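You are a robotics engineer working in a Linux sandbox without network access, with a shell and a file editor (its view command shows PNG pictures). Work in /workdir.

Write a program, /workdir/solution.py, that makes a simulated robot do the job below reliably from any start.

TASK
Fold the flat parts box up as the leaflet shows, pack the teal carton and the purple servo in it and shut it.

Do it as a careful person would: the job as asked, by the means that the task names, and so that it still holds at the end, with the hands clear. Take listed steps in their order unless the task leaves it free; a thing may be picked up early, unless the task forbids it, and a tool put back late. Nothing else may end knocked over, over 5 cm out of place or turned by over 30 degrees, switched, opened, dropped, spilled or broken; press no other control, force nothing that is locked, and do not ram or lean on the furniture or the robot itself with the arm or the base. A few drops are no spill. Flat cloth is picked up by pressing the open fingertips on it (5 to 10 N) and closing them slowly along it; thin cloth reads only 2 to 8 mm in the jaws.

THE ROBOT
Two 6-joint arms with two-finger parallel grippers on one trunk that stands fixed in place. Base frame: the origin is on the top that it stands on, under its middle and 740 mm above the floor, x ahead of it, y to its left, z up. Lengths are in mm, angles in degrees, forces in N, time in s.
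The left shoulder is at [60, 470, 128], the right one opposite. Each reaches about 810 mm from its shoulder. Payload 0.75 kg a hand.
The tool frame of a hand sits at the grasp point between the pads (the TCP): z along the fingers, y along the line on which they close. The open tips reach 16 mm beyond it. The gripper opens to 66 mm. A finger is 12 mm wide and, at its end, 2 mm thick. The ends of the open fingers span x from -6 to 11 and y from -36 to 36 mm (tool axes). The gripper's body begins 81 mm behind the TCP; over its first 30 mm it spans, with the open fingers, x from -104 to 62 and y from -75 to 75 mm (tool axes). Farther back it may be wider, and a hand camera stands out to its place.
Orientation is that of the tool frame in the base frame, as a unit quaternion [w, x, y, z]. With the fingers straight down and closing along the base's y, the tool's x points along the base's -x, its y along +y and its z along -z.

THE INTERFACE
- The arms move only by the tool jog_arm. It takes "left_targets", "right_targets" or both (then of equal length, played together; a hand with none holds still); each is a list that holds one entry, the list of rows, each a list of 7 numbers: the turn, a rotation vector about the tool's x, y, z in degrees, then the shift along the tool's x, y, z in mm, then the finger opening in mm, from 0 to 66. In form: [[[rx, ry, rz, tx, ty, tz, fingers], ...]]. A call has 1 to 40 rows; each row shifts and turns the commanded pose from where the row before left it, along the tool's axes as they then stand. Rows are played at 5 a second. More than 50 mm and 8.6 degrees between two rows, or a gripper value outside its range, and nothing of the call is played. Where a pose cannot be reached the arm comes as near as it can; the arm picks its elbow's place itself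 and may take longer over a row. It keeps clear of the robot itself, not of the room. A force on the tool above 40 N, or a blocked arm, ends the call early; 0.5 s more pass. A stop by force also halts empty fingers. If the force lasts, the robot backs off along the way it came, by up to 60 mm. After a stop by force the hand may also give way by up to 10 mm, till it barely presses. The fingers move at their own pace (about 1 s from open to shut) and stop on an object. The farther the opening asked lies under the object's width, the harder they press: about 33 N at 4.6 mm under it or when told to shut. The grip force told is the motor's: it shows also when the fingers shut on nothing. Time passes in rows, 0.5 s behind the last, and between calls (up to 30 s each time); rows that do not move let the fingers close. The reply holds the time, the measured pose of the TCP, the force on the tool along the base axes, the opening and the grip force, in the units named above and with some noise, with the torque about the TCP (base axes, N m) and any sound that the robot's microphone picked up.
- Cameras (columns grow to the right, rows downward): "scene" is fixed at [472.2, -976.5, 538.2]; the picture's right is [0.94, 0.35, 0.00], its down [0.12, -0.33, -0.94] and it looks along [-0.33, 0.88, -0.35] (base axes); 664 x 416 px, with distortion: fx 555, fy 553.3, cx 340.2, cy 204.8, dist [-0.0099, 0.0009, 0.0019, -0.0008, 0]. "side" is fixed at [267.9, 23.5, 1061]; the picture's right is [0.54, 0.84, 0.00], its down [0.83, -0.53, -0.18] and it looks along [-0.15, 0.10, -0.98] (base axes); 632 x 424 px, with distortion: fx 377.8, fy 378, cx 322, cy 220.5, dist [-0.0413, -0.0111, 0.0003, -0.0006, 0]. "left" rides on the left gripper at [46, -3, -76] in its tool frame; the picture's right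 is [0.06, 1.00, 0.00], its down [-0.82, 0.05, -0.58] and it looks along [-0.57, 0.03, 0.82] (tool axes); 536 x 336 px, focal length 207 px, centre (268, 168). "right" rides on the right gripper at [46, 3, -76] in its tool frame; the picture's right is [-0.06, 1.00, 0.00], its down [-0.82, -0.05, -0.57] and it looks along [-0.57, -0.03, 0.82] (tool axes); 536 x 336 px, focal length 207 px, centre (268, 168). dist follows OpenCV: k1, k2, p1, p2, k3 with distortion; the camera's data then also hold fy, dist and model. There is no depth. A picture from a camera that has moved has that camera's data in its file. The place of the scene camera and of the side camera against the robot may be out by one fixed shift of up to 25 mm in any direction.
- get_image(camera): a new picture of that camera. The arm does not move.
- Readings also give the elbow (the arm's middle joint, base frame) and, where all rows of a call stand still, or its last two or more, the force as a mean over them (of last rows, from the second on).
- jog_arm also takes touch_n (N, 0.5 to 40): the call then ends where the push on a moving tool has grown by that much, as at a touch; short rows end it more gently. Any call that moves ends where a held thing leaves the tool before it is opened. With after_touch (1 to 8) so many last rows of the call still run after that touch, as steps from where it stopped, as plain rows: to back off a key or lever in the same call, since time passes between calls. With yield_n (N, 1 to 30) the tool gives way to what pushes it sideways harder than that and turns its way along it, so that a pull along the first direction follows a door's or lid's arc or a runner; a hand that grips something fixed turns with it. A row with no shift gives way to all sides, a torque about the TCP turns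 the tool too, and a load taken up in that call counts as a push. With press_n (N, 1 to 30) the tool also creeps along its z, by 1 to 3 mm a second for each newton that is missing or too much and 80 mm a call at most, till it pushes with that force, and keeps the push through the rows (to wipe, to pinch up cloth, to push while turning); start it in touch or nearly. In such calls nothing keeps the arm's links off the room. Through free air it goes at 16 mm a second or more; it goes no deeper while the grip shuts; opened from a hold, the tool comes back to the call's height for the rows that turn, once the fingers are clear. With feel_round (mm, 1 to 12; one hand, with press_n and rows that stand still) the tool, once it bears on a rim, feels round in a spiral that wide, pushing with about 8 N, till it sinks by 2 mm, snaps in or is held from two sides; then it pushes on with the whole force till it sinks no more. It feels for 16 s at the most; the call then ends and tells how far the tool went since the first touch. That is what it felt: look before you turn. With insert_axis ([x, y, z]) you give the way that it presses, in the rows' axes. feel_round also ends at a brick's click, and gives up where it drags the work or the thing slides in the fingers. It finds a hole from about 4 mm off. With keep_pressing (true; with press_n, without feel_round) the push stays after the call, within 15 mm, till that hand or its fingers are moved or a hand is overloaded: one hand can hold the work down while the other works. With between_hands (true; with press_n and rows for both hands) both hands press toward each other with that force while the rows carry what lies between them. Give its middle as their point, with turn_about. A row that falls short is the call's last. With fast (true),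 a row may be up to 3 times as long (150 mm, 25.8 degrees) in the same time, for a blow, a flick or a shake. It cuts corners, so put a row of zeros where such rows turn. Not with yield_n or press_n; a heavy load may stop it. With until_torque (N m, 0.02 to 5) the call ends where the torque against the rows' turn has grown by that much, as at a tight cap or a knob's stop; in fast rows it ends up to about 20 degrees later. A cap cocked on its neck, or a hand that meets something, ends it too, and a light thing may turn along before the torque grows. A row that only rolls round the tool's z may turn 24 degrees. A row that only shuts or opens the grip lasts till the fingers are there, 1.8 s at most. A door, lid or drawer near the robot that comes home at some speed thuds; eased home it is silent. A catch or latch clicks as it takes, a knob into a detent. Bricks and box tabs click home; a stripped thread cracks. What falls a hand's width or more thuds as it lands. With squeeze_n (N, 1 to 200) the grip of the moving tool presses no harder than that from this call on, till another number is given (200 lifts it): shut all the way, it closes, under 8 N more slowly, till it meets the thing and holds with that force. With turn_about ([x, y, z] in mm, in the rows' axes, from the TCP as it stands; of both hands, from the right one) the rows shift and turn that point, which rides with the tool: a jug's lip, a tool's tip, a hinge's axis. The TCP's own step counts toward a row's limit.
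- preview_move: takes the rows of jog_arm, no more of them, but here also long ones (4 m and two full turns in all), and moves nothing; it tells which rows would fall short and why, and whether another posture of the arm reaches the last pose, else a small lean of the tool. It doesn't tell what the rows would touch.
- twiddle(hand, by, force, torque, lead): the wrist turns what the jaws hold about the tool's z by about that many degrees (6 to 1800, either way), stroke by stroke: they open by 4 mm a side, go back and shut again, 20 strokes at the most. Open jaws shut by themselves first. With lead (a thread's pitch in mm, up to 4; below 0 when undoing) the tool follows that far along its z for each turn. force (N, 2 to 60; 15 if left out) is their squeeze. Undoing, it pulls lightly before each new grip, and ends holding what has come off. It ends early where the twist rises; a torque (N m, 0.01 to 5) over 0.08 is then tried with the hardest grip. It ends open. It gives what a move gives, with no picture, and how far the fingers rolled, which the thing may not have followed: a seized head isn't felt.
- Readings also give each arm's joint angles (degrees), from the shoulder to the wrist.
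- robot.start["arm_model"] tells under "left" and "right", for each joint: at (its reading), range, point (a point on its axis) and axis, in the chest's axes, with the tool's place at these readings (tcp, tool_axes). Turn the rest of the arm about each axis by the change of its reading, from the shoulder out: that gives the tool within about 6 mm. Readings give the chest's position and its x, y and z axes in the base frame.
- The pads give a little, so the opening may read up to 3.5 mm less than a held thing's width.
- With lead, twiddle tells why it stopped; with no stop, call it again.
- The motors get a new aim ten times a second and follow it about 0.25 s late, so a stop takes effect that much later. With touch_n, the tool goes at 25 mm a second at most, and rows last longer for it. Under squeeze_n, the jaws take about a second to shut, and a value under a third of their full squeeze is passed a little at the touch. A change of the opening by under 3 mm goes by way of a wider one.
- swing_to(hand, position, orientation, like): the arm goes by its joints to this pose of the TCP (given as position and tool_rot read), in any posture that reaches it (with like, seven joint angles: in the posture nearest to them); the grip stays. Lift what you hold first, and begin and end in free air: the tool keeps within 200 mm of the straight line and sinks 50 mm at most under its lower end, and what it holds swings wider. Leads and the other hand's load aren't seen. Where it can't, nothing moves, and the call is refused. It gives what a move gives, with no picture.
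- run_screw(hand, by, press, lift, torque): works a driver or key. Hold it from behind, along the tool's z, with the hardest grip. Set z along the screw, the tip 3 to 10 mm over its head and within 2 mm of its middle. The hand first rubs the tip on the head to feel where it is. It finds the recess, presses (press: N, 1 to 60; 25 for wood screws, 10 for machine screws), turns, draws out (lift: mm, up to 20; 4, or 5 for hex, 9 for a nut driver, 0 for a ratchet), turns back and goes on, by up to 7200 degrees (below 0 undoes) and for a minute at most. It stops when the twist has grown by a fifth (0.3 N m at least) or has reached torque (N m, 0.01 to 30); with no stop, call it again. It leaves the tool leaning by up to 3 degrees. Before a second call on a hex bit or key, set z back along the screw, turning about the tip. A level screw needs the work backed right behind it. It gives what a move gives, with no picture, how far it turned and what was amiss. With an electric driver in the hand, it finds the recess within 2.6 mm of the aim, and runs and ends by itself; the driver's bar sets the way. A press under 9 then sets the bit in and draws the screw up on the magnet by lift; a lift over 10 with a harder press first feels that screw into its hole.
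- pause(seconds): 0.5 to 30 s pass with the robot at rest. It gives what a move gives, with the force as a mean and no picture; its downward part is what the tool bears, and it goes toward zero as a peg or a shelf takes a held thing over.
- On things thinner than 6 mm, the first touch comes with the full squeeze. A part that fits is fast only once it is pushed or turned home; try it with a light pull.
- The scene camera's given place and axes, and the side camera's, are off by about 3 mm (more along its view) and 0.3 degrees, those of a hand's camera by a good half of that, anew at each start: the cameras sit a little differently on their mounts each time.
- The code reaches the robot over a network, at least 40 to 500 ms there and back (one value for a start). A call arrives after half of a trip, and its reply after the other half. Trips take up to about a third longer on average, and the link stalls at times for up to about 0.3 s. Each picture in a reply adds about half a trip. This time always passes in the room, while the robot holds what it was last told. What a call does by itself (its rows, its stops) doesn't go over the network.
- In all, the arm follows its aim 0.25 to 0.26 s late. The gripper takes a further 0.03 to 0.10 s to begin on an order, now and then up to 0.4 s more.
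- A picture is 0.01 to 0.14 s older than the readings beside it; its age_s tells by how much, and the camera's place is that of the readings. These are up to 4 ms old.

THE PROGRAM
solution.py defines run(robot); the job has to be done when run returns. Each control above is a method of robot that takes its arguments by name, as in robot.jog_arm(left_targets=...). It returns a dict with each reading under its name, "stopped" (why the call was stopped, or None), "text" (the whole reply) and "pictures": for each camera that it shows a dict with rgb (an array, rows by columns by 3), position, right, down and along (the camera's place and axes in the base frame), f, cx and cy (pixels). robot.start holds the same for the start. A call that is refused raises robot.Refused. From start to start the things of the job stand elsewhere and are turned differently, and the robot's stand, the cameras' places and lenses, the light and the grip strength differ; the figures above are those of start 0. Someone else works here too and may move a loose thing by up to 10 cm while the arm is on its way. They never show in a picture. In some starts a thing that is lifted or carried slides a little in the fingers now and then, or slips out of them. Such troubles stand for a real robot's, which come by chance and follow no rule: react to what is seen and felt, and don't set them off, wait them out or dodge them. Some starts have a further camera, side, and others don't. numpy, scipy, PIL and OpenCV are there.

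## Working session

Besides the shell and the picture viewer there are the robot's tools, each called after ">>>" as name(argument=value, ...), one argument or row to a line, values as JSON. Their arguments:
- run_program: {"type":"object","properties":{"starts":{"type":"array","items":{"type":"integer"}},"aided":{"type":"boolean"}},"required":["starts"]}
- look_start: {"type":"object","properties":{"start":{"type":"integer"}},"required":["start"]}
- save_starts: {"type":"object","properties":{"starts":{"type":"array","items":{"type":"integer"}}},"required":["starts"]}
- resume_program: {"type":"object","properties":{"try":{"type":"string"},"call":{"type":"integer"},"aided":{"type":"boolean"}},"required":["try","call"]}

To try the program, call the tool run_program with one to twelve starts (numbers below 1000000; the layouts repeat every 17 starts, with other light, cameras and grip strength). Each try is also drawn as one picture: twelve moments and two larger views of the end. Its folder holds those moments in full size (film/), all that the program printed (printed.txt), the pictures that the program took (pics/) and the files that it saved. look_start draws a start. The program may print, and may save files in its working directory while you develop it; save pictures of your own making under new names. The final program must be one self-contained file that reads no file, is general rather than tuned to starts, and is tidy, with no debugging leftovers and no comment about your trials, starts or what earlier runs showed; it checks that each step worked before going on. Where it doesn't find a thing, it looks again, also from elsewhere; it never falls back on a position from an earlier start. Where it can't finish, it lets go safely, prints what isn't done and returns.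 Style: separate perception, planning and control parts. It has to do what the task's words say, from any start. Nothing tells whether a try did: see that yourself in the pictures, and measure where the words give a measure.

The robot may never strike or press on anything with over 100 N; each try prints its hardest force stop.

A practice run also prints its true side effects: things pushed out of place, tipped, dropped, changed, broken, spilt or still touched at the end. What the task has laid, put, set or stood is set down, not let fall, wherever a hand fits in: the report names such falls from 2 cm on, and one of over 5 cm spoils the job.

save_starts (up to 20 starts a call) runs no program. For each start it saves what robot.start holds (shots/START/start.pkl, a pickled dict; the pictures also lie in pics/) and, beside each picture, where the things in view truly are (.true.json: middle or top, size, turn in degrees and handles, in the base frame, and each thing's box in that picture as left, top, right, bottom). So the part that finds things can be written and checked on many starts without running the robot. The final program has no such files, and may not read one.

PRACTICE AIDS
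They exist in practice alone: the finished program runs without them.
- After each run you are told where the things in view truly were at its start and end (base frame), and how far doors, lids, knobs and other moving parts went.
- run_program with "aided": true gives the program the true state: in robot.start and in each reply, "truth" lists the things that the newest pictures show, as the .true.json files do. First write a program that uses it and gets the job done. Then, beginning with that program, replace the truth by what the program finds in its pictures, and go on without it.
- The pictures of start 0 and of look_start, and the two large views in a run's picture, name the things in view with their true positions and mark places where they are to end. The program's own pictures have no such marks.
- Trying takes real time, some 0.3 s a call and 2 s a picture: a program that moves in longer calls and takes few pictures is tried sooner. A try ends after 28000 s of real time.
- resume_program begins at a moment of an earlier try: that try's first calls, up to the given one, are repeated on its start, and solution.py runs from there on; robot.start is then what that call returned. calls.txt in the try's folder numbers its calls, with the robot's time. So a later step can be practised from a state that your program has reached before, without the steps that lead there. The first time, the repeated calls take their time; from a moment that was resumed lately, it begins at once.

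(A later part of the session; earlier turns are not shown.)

```bash
cd /workdir; ls; wc -l src/* dev/*; cat src/a_geometry.py src/b_model.py
```

```text
dev
pics
runs
shots
solution.py
src
start0
tmp
     80 src/a_geometry.py
    107 src/b_model.py
    356 src/c_tracker.py
    108 src/m_control.py
    343 src/p_plan.py
      3 dev/L
      0 dev/__pycache__
     11 dev/cam.py
    111 dev/dl.py
     79 dev/fit0.py
    114 dev/hook.py
     17 dev/kin.py
     29 dev/lib.py
     14 dev/mont.py
     39 dev/ops.py
      8 dev/ov.py
     43 dev/reg0.py
     12 dev/reg1.py
     10 dev/scan.py
     12 dev/t1.py
   1496 total
"""Fold the flat parts box, pack the teal carton and the purple servo, and shut the lid.

Parts: geometry, box model, perception, control, planning.
Lengths are in mm, angles in degrees, forces in N.
"""
from collections import namedtuple

import cv2
import numpy as np
from scipy.ndimage import gaussian_filter1d, minimum_filter1d
from scipy.spatial.transform import Rotation

# ======================================================================================
# Geometry
# ======================================================================================

X, Y, Z = np.eye(3)
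HANDS = ("left", "right")
TIP = 15.5  # from the TCP to the fingertips
OPEN = 66.0


class Unfinished(Exception):
    """A step of the job cannot be done."""


def vec(*values):
    return np.array(values, float)


def norm(v):
    return float(np.linalg.norm(v))


def unit(v):
    return np.asarray(v, float) / np.linalg.norm(v)


def sin(degrees):
    return np.sin(np.radians(degrees))


def cos(degrees):
    return np.cos(np.radians(degrees))


def wrap(degrees, period=360.0):
    return (degrees + period / 2) % period - period / 2


def turn(rotation_vector):
    """The rotation matrix of a rotation vector in degrees."""
    return cv2.Rodrigues(np.radians(np.asarray(rotation_vector, float)))[0]


def rotation_vector(matrix):
    return Rotation.from_matrix(matrix).as_rotvec(degrees=True)


class Frame(namedtuple("Frame", "axes origin")):
    """A rigid placement; calling it maps points from inside it to outside."""

    def __call__(self, points):
        return np.asarray(points, float) @ self.axes.T + self.origin

    def inside(self, points):
        return (np.asarray(points, float) - self.origin) @ self.axes

    def carry(self, inner):
        return Frame(self.axes @ inner.axes, self(inner.origin))

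    def relative(self, outer):
        return Frame(self.axes.T @ outer.axes, self.inside(outer.origin))


def tool_frame(reading, hand):
    w, x, y, z = reading[hand + "_tool_rot"]
    return Frame(Rotation.from_quat([x, y, z, w]).as_matrix(), vec(*reading[hand + "_position"]))


# ======================================================================================
# Box model
#
# Box frame: origin on the table under the middle of the floor, X to the right side,
# Y towards the lid, Z up. Outlines are those of the flat blank.
# ======================================================================================

BOARD = 3.0
SIDE_X, WALL_Y, EAR_Y = 91.5, 81.5, 78.2
WALL = 58.5
SIDE_EDGE, INNER_EDGE = 150.0, 202.0
LID_Y, FLAP_Y, WING_X = 139.5, 292.3, 86.0

# The outline starts and ends on the hinge; `cut` lists which of its edges are free.
Panel = namedtuple("Panel", "parent outward hinge outline cut")


def build_panels():
    def across(parent, sign, near, far, widths, cut):
        a, b = widths
        outline = [(-a, sign * near), (-b, sign * far), (b, sign * far), (a, sign * near)]
        return Panel(parent, sign * Y, near, outline, cut)

    panels = {"floor": across(None, 1, -WALL_Y, WALL_Y, (SIDE_X, SIDE_X), ())}
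    for s in (-1, 1):
        side = [(SIDE_X, -EAR_Y), (SIDE_EDGE, -EAR_Y), (SIDE_EDGE, EAR_Y), (SIDE_X, EAR_Y)]
        panels["side", s] = Panel("floor", s * X, SIDE_X, [(s * x, y) for x, y in side], (1,))
        for t in (-1, 1):
            ear = [(93.5, EAR_Y), (93.5, 137), (138, 137), (148.5, 117), (148.5, EAR_Y)]
            outline = [(s * x, t * y) for x, y in ear]
            panels["ear", s, t] = Panel(("side", s), t * Y, EAR_Y, outline, range(4))
    panels["front"] = across("floor", -1, WALL_Y, 140, (SIDE_X, SIDE_X), (0, 2))
    panels["top"] = across("front", -1, 140, 146.6, (88, 88), ())
    panels["inner"] = across("top", -1, 146.6, INNER_EDGE, (88, 86), range(3))
    panels["back"] = across("floor", 1, WALL_Y, LID_Y, (SIDE_X, SIDE_X), (0, 2))
    panels["lid"] = across("back", 1, LID_Y, FLAP_Y, (WING_X, WING_X), ())
    panels["flap"] = across("lid", 1, FLAP_Y, 341, (82, 71), range(3))
    for s in (-1, 1):
        wing = [(WING_X, 144), (104, 152), (123, 174), (136, 200), (136, 266), (WING_X, 284)]
        panels["wing", s] = Panel("lid", s * X, WING_X, [(s * x, y) for x, y in wing], range(5))
    return panels


PANELS = build_panels()
NAMES = list(PANELS)


def panel_frames(angles):
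    """Where each panel lies in the box frame, for a list of fold angles in NAMES order."""
    frames = {}
    for (name, panel), angle in zip(PANELS.items(), angles):
        pivot = panel.outward * panel.hinge + Z * BOARD / 2
        axes = turn(angle * vec(panel.outward[1], -panel.outward[0], 0))
        fold = Frame(axes, pivot - axes @ pivot)
        frames[name] = frames[panel.parent].carry(fold) if panel.parent else fold
    return frames


def family(name):
    """The indices of a panel and of all that hang on it."""
    members = [NAMES.index(name)]
    for child, panel in PANELS.items():
        if panel.parent == name:
            members += family(child)
    return members


def build_edges(spacing=12.0):
    """Short pieces of all creases and cut edges: middle, span, outward, panel, is-crease."""
    pieces = []
    for index, panel in enumerate(PANELS.values()):
        corners = np.array([(x, y, BOARD / 2) for x, y in panel.outline])
        lines = [(corners[i], corners[i + 1], False) for i in panel.cut]
        if panel.parent:
            lines.append((corners[-1], corners[0], True))
        for a, b, crease in lines:
            count = max(1, round(norm(b - a) / spacing))
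            outward = unit(np.cross(b - a, Z))
            outward *= np.sign(outward @ (a - corners.mean(0)))
            for i in range(count):
                pieces.append((a + (b - a) * (i + 0.5) / count, (b - a) / count, outward,
                               index, crease))
    columns = [np.array(column) for column in zip(*pieces)]
    return namedtuple("Edges", "middle span outward panel crease")(*columns)


EDGES = build_edges()


def hidden_by_panels(points, eye, frames):
    """Which points (box frame) lie behind some panel, seen from the eye."""
    hidden = np.zeros(len(points), bool)
    for name, panel in PANELS.items():
        start, ends = frames[name].inside(eye), frames[name].inside(points)
        height, heights = start[2] - BOARD / 2, ends[:, 2] - BOARD / 2
        behind = heights * np.sign(height) < -BOARD / 2 - 1
        if not behind.any():
            continue
        share = height / (height - heights[behind])
        hits = start[:2] + share[:, None] * (ends[behind, :2] - start[:2])
        corners = np.array(panel.outline)
        sides, offsets = np.roll(corners, -1, 0) - corners, hits[:, None] - corners
        cross = sides[:, 0] * offsets[..., 1] - sides[:, 1] * offsets[..., 0]
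        hidden[behind] |= (cross > 0).all(1) | (cross < 0).all(1)
    return hidden

wc: dev/__pycache__: Is a directory
```

```bash
cd /workdir; cat src/m_control.py src/p_plan.py
```

```text
# ======================================================================================
# Control
# ======================================================================================

# A true tool frame in the base frame and a finger opening; None keeps the one before.
Pose = namedtuple("Pose", "frame opening", defaults=(None, None))
STILL = Pose()


class Arms:
    """Moves the hands to true poses, allowing for the errors that the tracker has seen."""

    def __init__(self, robot, tracker, reading):
        self.robot, self.tracker, self.reading = robot, tracker, reading
        self.aim = {hand: tool_frame(reading, hand) for hand in HANDS}
        self.asked = {hand: OPEN for hand in HANDS}
        self.last_shot = dict(self.aim)
        self.mount_errors = {hand: [] for hand in HANDS}
        self.pressing = {}

    def tool(self, hand):
        return self.tracker.true_tool(hand, tool_frame(self.reading, hand))

    def goal(self, hand):
        return self.tracker.true_tool(hand, self.aim[hand])

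    def opening(self, hand):
        return self.reading[hand + "_gripper_width"]

    def force(self, hand):
        return vec(*self.reading[hand + "_ft_force"])

    def rows(self, hand, poses, step, turn_step):
        """Rows that lead through the poses, and the aim and opening at their end."""
        here, opening, rows = self.aim[hand], self.asked[hand], []
        for pose in poses:
            there = here if pose.frame is None else self.tracker.read_tool(hand, pose.frame)
            wanted = opening if pose.opening is None else float(np.clip(pose.opening, 0, OPEN))
            shift, twist = there.origin - here.origin, rotation_vector(here.axes.T @ there.axes)
            count = int(max(1, np.ceil(norm(shift) / step), np.ceil(norm(twist) / turn_step)))
            for i in range(count):
                axes = here.axes @ turn(twist * i / count)
                rows.append([*map(float, twist / count), *map(float, shift @ axes / count), wanted])
            here, opening = there, wanted
        return rows, here, opening

    def move(self, hand, poses, step=40.0, turn_step=8.0, free=False, **options):
        """Play the poses; tells whether the hand was neither stopped nor held short."""
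        rows, aim, self.asked[hand] = self.rows(hand, poses, step, turn_step)
        for first in range(0, len(rows), 40):
            self.reading = self.robot.jog_arm(**{hand + "_targets": [rows[first:first + 40]]},
                                              **options)
            if self.reading["stopped"] or "out of reach" in self.reading["text"]:
                self.aim[hand] = tool_frame(self.reading, hand)
                for other in set(self.pressing) - {hand} if self.reading["stopped"] else ():
                    self.aim[other] = tool_frame(self.reading, other)
                    self.keep_pressing(other, self.pressing.pop(other), 4)
                return False
        lag = tool_frame(self.reading, hand).origin - aim.origin
        if "press_n" in options:
            axis = aim.axes @ options["insert_axis"]
            aim = Frame(aim.axes, aim.origin + axis * (lag @ axis + 4))
        elif free:
            aim = Frame(aim.axes, aim.origin + 0.4 * lag)
        self.aim[hand] = aim
        return True

    def settle(self, hand, pose, tolerance=2.5):
        """Go to a pose in free air and take out what the soft joints leave of the way."""
        done = self.move(hand, [pose], step=25)
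        for _ in range(2):
            lag = self.tool(hand).origin - pose.frame.origin
            if not done or norm(lag) < tolerance:
                break
            self.aim[hand] = Frame(self.aim[hand].axes, self.aim[hand].origin + 0.8 * lag)
            done = self.move(hand, [pose])
        return done

    def press(self, hand, newtons, poses, direction=-Z, **options):
        axis = self.goal(hand).axes.T @ unit(direction)
        return self.move(hand, poses, press_n=newtons, insert_axis=list(map(float, axis)), **options)

    def keep_pressing(self, hand, newtons, rows):
        """Press down and stay so; the push is renewed when the other hand's stop ends it."""
        self.pressing.pop(hand, None)
        if rows:
            self.press(hand, 7, [STILL] * rows)
        if not self.press(hand, newtons, [STILL] * 4, keep_pressing=True):
            newtons *= 0.6
            self.press(hand, newtons, [STILL] * 6, keep_pressing=True)
        self.pressing[hand] = newtons

    def shifted(self, hand, shift, opening=None):
        goal = self.goal(hand)
        return Pose(Frame(goal.axes, goal.origin + shift), opening)

    def wait(self, seconds):
        self.reading = self.robot.pause(seconds=seconds)

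    def shot(self, hand):
        now, before = tool_frame(self.reading, hand), self.last_shot[hand]
        self.tracker.loosen_hand(hand, norm(now.origin - before.origin),
                                 norm(rotation_vector(now.axes.T @ before.axes)))
        self.last_shot[hand] = now
        picture = self.robot.get_image(camera=hand)["pictures"][hand]
        return Shot(hand, picture, self.reading, self.mount_errors[hand])


# ======================================================================================
# Planning
# ======================================================================================


class Job:
    """The steps of the job. The near hand is on the lid's side of the box, the far hand
    on the side of the front wall."""

    def __init__(self, robot, reading):
        self.tracker = Tracker()
        self.arms = Arms(robot, self.tracker, reading)
        self.near, self.far = HANDS
        self.lane = 1.0  # the sign of y on the near hand's half of the table

    # ---- poses in the box frame

    def axes(self, hand, lean_x=0.0, lean_y=0.0, roll=0.0):
        """Tool axes whose body leans towards +X and +Y; unrolled, it closes along X."""
        home = 1 if hand == self.near else -1
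        upright = np.column_stack([home * Y, home * X, -Z])
        return turn([-lean_y, lean_x, 0]) @ turn(roll * Z) @ upright

    def at(self, tip, axes, opening, towards=None, frame=None):
        """The pose that has the fingertips at a point of the box frame: their middle, or
        the one finger that lies in the direction `towards`."""
        finger = 0 if towards is None else np.sign(axes[:, 1] @ towards)
        tool = Frame(axes, np.asarray(tip, float) - axes @ vec(0, finger * opening / 2, TIP))
        return Pose((frame or self.tracker.box()).carry(tool), opening)

    def tip(self, hand, towards=None):
        tool = self.tracker.box().relative(self.arms.tool(hand))
        finger = 0 if towards is None else np.sign(tool.axes[:, 1] @ towards)
        return tool(vec(0, finger * self.arms.opening(hand) / 2, TIP))

    # ---- common moves

    def look(self, hand):
        shot = self.arms.shot(hand)
        return self.tracker.correct(shot)

    def travel(self, hand, pose, height=130.0):
        """Up, across and down to a pose."""
        here, there = self.arms.goal(hand), pose.frame
        height = max(height, there.origin[2])
        path = []
        if here.origin[2] < height - 5:
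            path.append(Pose(Frame(here.axes, vec(*here.origin[:2], height))))
        path.append(Pose(Frame(there.axes, vec(*there.origin[:2], height)), pose.opening))
        return self.arms.move(hand, path + [pose, STILL], step=48, free=True)

    def lift(self, hand, height=130.0, opening=None):
        rise = max(0.0, height - self.arms.goal(hand).origin[2])
        self.arms.move(hand, [self.arms.shifted(hand, Z * min(rise, 20)),
                              self.arms.shifted(hand, Z * rise, opening)], step=25, free=True)

    def park(self, hand):
        """Back to the hand's own end of the box, out of the other's way."""
        home = 1 if hand == self.near else -1
        self.travel(hand, self.at((0, 150 if home > 0 else -230, 150), self.axes(hand, 0, home * 10), OPEN))

    def across(self, hand, lean_y=0.0):
        """Tool axes that close along Y, with the gripper's bracket away from the mast."""
        home = 1 if hand == self.near else -1
        return self.axes(hand, 0, lean_y, 90 * home * self.lane)

    def hold(self, hand, x, y, axes, opening=0.0, newtons=14):
        """Press the blank to the table and keep it so."""
        self.travel(hand, self.at((x, y, 85), axes, OPEN))
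        self.look(hand)
        self.arms.move(hand, [self.at((x, y, 80), axes, opening), STILL, STILL,
                              self.at((x, y, 16), axes, opening)], step=20)
        self.arms.keep_pressing(hand, newtons, 7)
        self.tracker.loosen_box(6, 1.5)

    def let_go(self, hand):
        self.arms.pressing.pop(hand, None)
        self.lift(hand)
        self.tracker.loosen_box(10, 2)

    def drag(self, hand, goal):
        """Pull the box along under the fingertips that hold it down."""
        shift = vec(*goal, 0) - self.tracker.box().origin * [1, 1, 0]
        before = self.arms.tool(hand).origin
        self.arms.press(hand, 10, [STILL, self.arms.shifted(hand, shift + 8 * unit(shift)),
                                   self.arms.shifted(hand, shift)], step=8)
        self.tracker.state[:2] += (self.arms.tool(hand).origin - before)[:2]
        self.arms.keep_pressing(hand, self.arms.pressing[hand], 0)
        self.tracker.loosen_box(6, 3)

    def slide_box(self, hand, goal, yaw, spot, lean_y=0.0):
        """Drag the box over the table under two open fingertips."""
        axes = self.axes(hand, 0, lean_y)
        for attempt in range(4):
            self.travel(hand, self.at((*spot, 100), axes, OPEN), height=100)
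            self.look(hand)
            box = self.tracker.box()
            swing = wrap(yaw - self.tracker.state[5])
            if norm(box.origin[:2] - goal) < 8 and abs(swing) < 3:
                return
            self.arms.settle(hand, self.at((*spot, 12), axes, OPEN), tolerance=4)
            start = self.arms.goal(hand)
            target = Frame(turn((yaw + np.clip(2 * swing, -6, 6)) * Z), vec(*goal, 0)).carry(box.relative(start))
            shift = target.origin - start.origin
            target = Frame(target.axes, target.origin + shift * min(1.0, 9 / max(norm(shift), 1)))
            self.arms.press(hand, 8, [STILL] * 5 + [Pose(target)], step=8, turn_step=2)
            self.arms.aim[hand] = Frame(self.arms.aim[hand].axes, tool_frame(self.arms.reading, hand).origin)
            self.tracker.place_box(*goal, yaw - swing * 0.3, 8, 2 + abs(swing) * 0.3)
            self.lift(hand, 100)

    # ---- folding

    def measure(self, hand, name, views):
        """Look from here, then from other places, until a doubted fold's angle is clear."""
        self.look(hand)
        for view in views:
            if name not in self.tracker.votes:
                break
            self.travel(hand, view(), height=100)
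            self.look(hand)
        self.tracker.expect(name, self.tracker.angle(name), 2)
        return self.tracker.angle(name)

    def view(self, hand, x, y, z=100, lean_x=0.0, lean_y=0.0):
        return lambda: self.at((x, y, z), self.axes(hand, lean_x, lean_y), OPEN)

    def pick_up_edge(self, hand, beside, inward, height, bearing):
        """Give a flat panel a first bend: a fingertip on the table bears against its edge
        and rises slowly, so that the pad takes it along. Tells how high it got."""
        arms, inward = self.arms, self.tracker.box().axes @ inward
        arms.settle(hand, beside)
        arms.press(hand, 4, [STILL] * 8)
        table, away = arms.tool(hand).origin[2], arms.shifted(hand, Z * 30 - inward * 2)
        if hand == self.near:
            arms.move(hand, [arms.shifted(hand, Z * 2), arms.shifted(hand, inward * (bearing + 14) + Z * 2), STILL], step=4)
        else:
            arms.press(hand, 2, [arms.shifted(hand, inward * (bearing + 12)), STILL], step=4)
        reached, lag = 0.0, bearing
        for _ in range(24):
            push = np.clip(0.7 + 0.4 * (bearing - lag), 0.7, 2.5)
            arms.move(hand, [arms.shifted(hand, inward * push + Z * 3)], step=2)
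            lag = (arms.goal(hand).origin - arms.tool(hand).origin) @ inward
            if lag < bearing / 4:
                break
            reached = arms.tool(hand).origin[2] - table
            if reached > height:
                arms.wait(1)
                break
        arms.move(hand, [away, STILL], step=15, free=True)
        self.tracker.loosen_box(7, 2)
        return reached

    def fold_side(self, s):
        hand, name, y = self.near, ("side", s), -35

        def finger(x, z, lean=7, opening=OPEN):
            return self.at((s * x, y, z), self.axes(hand, s * lean), opening, s * X)

        def on_side(angle, lean, opening):
            return finger(SIDE_X + 44 * cos(angle) + 1.5 * sin(angle), 1.5 + 44 * sin(angle), lean, opening)

        waiting = self.view(hand, s * 110, 50)
        for _ in range(4):
            self.travel(hand, waiting(), height=100)
            self.travel(hand, finger(SIDE_EDGE + 6, 30), height=100)
            self.look(hand)
            for _ in range(5):
                if self.tracker.angle(name) >= 6.5:
                    break
                reached = self.pick_up_edge(hand, finger(SIDE_EDGE + 6, 7), -s * X, 27, 18)
                self.tracker.expect(name, max(0.0, 0.9 * reached - 15), 1.5)
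                self.look(hand)
            self.arms.move(hand, [finger(SIDE_EDGE + 6, 1), finger(137, 3, 12), finger(130, 16, 16),
                                  finger(120, 28, 20), finger(109, 37, 20)], step=4, turn_step=2)
            self.tracker.loosen_box(4, 1)
            self.tracker.doubt(name, -2, 100, 70)
            self.look(hand)
            if self.tracker.angle(name) < 20:
                self.lift(hand, 100)
                self.tracker.expect(name, self.tracker.angle(name), 2)
                continue
            self.arms.move(hand, [on_side(90, 20, 48), on_side(105, 25, 34), on_side(120, 25, 24),
                                  on_side(134, 25, 20), on_side(149, 25, 20)] + [STILL] * 14, step=8)
            self.arms.move(hand, [on_side(110, 25, 20), on_side(80, 25, 24), finger(125, 55, 20, 40),
                                  finger(150, 100, 15), STILL], step=20)
            self.tracker.loosen_box(3, 1)
            self.tracker.doubt(name, -2, 110, 85)
            angle = self.measure(hand, name, [self.view(hand, s * 130, 50), self.view(hand, s * 20, 50)])
            self.travel(hand, waiting(), height=100)
            if angle > 72:
                return
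        raise Unfinished("a side could not be folded up")

    def fold_ear(self, s, t, wanted, peak):
        """One fingertip swings the ear round. It works low, so that the side stays up."""
        hand, name = self.near if t > 0 else self.far, ("ear", s, t)

        def finger(angle, z=None, radius=46):
            gap = 1.5 + 6 * abs(sin(angle)) + 4 * max(0, -cos(angle))
            x = 96 - radius * sin(angle) + gap * cos(angle)
            y = EAR_Y + radius * cos(angle) + gap * sin(angle)
            z = z or np.interp(angle, (-20, 0, 30, 60, 90, 120, 150), (14, 18, 26, 31, 31, 25, 18))
            lean_x = np.interp(angle, (0, 45, 90, 150), (12, 10, 0, -8))
            lean_y = np.interp(angle, (0, 40, 90, 130), (-4, 5, 5, 0)) if t > 0 else -22
            roll = s * t * np.interp(angle, (60, 120), (0, 25))
            return self.at((s * x, t * y, z), self.axes(hand, s * lean_x, lean_y, roll),
                           np.interp(angle, (10, 50), (OPEN, 36)), s * X)

        for attempt in range(3):
            start = self.tracker.angle(name) - 20
            self.travel(hand, Pose(finger(start, 85).frame, OPEN), height=90)
            self.look(hand)
            self.arms.move(hand, [finger(start, 80), finger(start, None if t > 0 else 24), STILL], step=20)
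            if t < 0:
                self.arms.settle(hand, finger(start), tolerance=4)
            self.arms.move(hand, [finger(a) for a in np.arange(start, peak, 10)] + [finger(peak)]
                           + [STILL] * 10, step=10)
            self.dev(hand)
            self.arms.move(hand, [finger(a) for a in (130, 110, 90, 70)]
                           + [finger(70, 70), Pose(finger(70, 100).frame, OPEN), STILL], step=20)
            self.tracker.loosen_box(3, 1)
            self.tracker.expect(("side", s), self.tracker.angle(("side", s)) - 2, 4)
            self.tracker.doubt(name, -2, 120, 80)
            angle = self.measure(hand, name, [self.view(hand, s * 40, t * 98, lean_y=min(0, 22 * t)),
                                              self.view(hand, s * 90, t * 60, lean_y=min(0, 22 * t))])
            if angle > wanted:
                return
            peak += min(8, wanted + 8 - angle)
        raise Unfinished("an ear could not be turned in")

    def on_panel(self, name, point, **folds):
        """Where a point of the flat blank lies in the box frame with these folds changed."""
        angles = [folds.get(each, self.tracker.angle(each)) for each in NAMES]
        return panel_frames(angles)[name](point)

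    def raise_front_wall(self):
        """Curl the inner wall's edge up by friction, get a fingertip under it and push."""
        hand, arms = self.far, self.arms

        def finger(y, z, lean=7):
            return self.at((0, y, z), self.across(hand, -lean), OPEN, -Y)

        def under_wall(front, curl):
            _, y, z = self.on_panel("inner", (0, 19 - INNER_EDGE, 0), front=front, top=curl / 2, inner=curl / 2)
            return finger(y, z, 24)

        self.travel(hand, finger(-170, 90), height=100)
        self.look(hand)
        for _ in range(4):
            self.travel(hand, finger(-INNER_EDGE - 7, 40), height=60)
            self.look(hand)
            inward = self.tracker.box().axes @ Y
            arms.settle(hand, finger(-INNER_EDGE - 7, 7))
            arms.press(hand, 4, [STILL] * 7)
            arms.press(hand, 2, [arms.shifted(hand, inward * 14), STILL], step=4)
            start = arms.tool(hand).origin
            arms.press(hand, 3, [arms.shifted(hand, Z * 52), STILL], direction=inward, step=2)
            self.dev(hand)
            followed = (arms.tool(hand).origin - start) @ inward
            arms.move(hand, [finger(-INNER_EDGE - 12, 30), STILL], step=15, free=True)
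            self.tracker.doubt("top", 0, 40, 10)
            self.look(hand)
            if followed < 36:
                break
        arms.settle(hand, finger(-INNER_EDGE - 8, 7, 20), tolerance=4)
        arms.move(hand, [finger(8 - INNER_EDGE, 6, 24), under_wall(0, 35), under_wall(3, 52), under_wall(10, 64)], step=4, turn_step=2)
        self.dev(hand)
        arms.move(hand, [under_wall(a, 66) for a in range(20, 61, 10)], step=6)
        self.dev(hand)
        arms.move(hand, [under_wall(a, 66) for a in range(70, 101, 10)] + [STILL] * 8, step=6)
        self.dev(hand)
        arms.move(hand, [under_wall(70, 50), finger(-150, 100, 20), finger(-160, 130, 20), STILL], step=20)
        self.tracker.loosen_box(4, 1)
        self.tracker.doubt("front", -2, 95, 55)
        self.tracker.doubt("top", 0, 60, 18)
        self.measure(hand, "top", [self.view(hand, 0, -150, 140, lean_y=-10)])

    def tuck_inner_wall(self):
        """The inner finger rolls the wall over; the outer one comes down behind the front
        wall, and the two pinch the tabs home."""
        hand, x = self.far, -22 * self.lane

        def finger(front, over, lean, opening, gap=2.0):
            tip = self.on_panel("inner", (x, 18 - INNER_EDGE, -gap), front=front, top=over / 2, inner=over / 2)
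            return self.at(tip, self.across(hand, -lean), opening, Y)

        def pinch(opening, y=-84, z=26, lean=0):
            return self.at((x, y, z), self.across(hand, -lean), max(opening, 9), -Y)._replace(opening=opening)

        rest, curl = self.tracker.angle("front"), 2 * self.tracker.angle("top")
        self.travel(hand, finger(rest, curl, 30, OPEN, 24), height=135)
        self.look(hand)
        self.arms.settle(hand, finger(rest, curl, 30, 56, 16), tolerance=4)
        self.arms.move(hand, [finger(a, 50, 30, 56) for a in np.arange(rest, 92, 10)]
                       + [finger(93, g, 30 - g / 9, 56) for g in (60, 75, 90)], step=6)
        self.dev(hand)
        self.arms.move(hand, [finger(92, 105, 17, 52), finger(92, 120, 14, 48), finger(92, 135, 10, 44)], step=4)
        self.dev(hand)
        self.arms.move(hand, [pinch(34, -87, 28, 6), pinch(24, -86, 26, 3), pinch(14, -85), pinch(0), STILL, STILL], step=3)
        self.dev(hand)
        self.arms.move(hand, [pinch(0, -76), pinch(0, -92), pinch(0), STILL], step=3)
        self.dev(hand)
        self.arms.move(hand, [pinch(0)._replace(opening=30), STILL, STILL], step=3)
        self.dev(hand)
        self.lift(hand, 120, OPEN)
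        self.tracker.doubt("front", 30, 100, 90)
        self.tracker.doubt("top", 0, 95, 90)
        self.look(hand)

    def prepare(self):
        self.slide_box(self.near, vec(145, self.lane * 195), 90 - self.lane * 90, (0, 40))

    def fold_sides(self):
        self.park(self.near)
        self.hold(self.far, 4, -68, self.axes(self.far, 0, -28), opening=46, newtons=25)
        for s in (-1, 1):
            self.fold_side(s)

    def fold_back_ears(self):
        self.drag(self.far, vec(160, self.lane * 185))
        for s in (-1, 1):
            self.fold_ear(s, 1, 76, 152)

    def fold_front_ears(self):
        self.park(self.near)
        self.let_go(self.far)
        self.travel(self.far, self.view(self.far, 0, -150, 110, lean_y=-14)())
        self.hold(self.near, 0, 55, self.across(self.near, 8))
        self.drag(self.near, vec(152, self.lane * 188))
        outer = int(self.lane)
        self.fold_ear(outer, -1, 64, 145)
        ear = self.tracker.box().axes @ vec(-outer * 116, -120, 0)
        self.drag(self.near, vec(88 - ear[0], self.lane * 185))
        self.fold_ear(-outer, -1, 64, 145)
        self.drag(self.near, vec(165, self.lane * 185))

    def fold_front(self):
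        self.raise_front_wall()

    def advance(self):
        self.travel(self.far, self.at((0, -215, 130), self.across(self.far, -20), OPEN))
        self.drag(self.near, vec(160, self.lane * 125))
        self.look(self.far)
```

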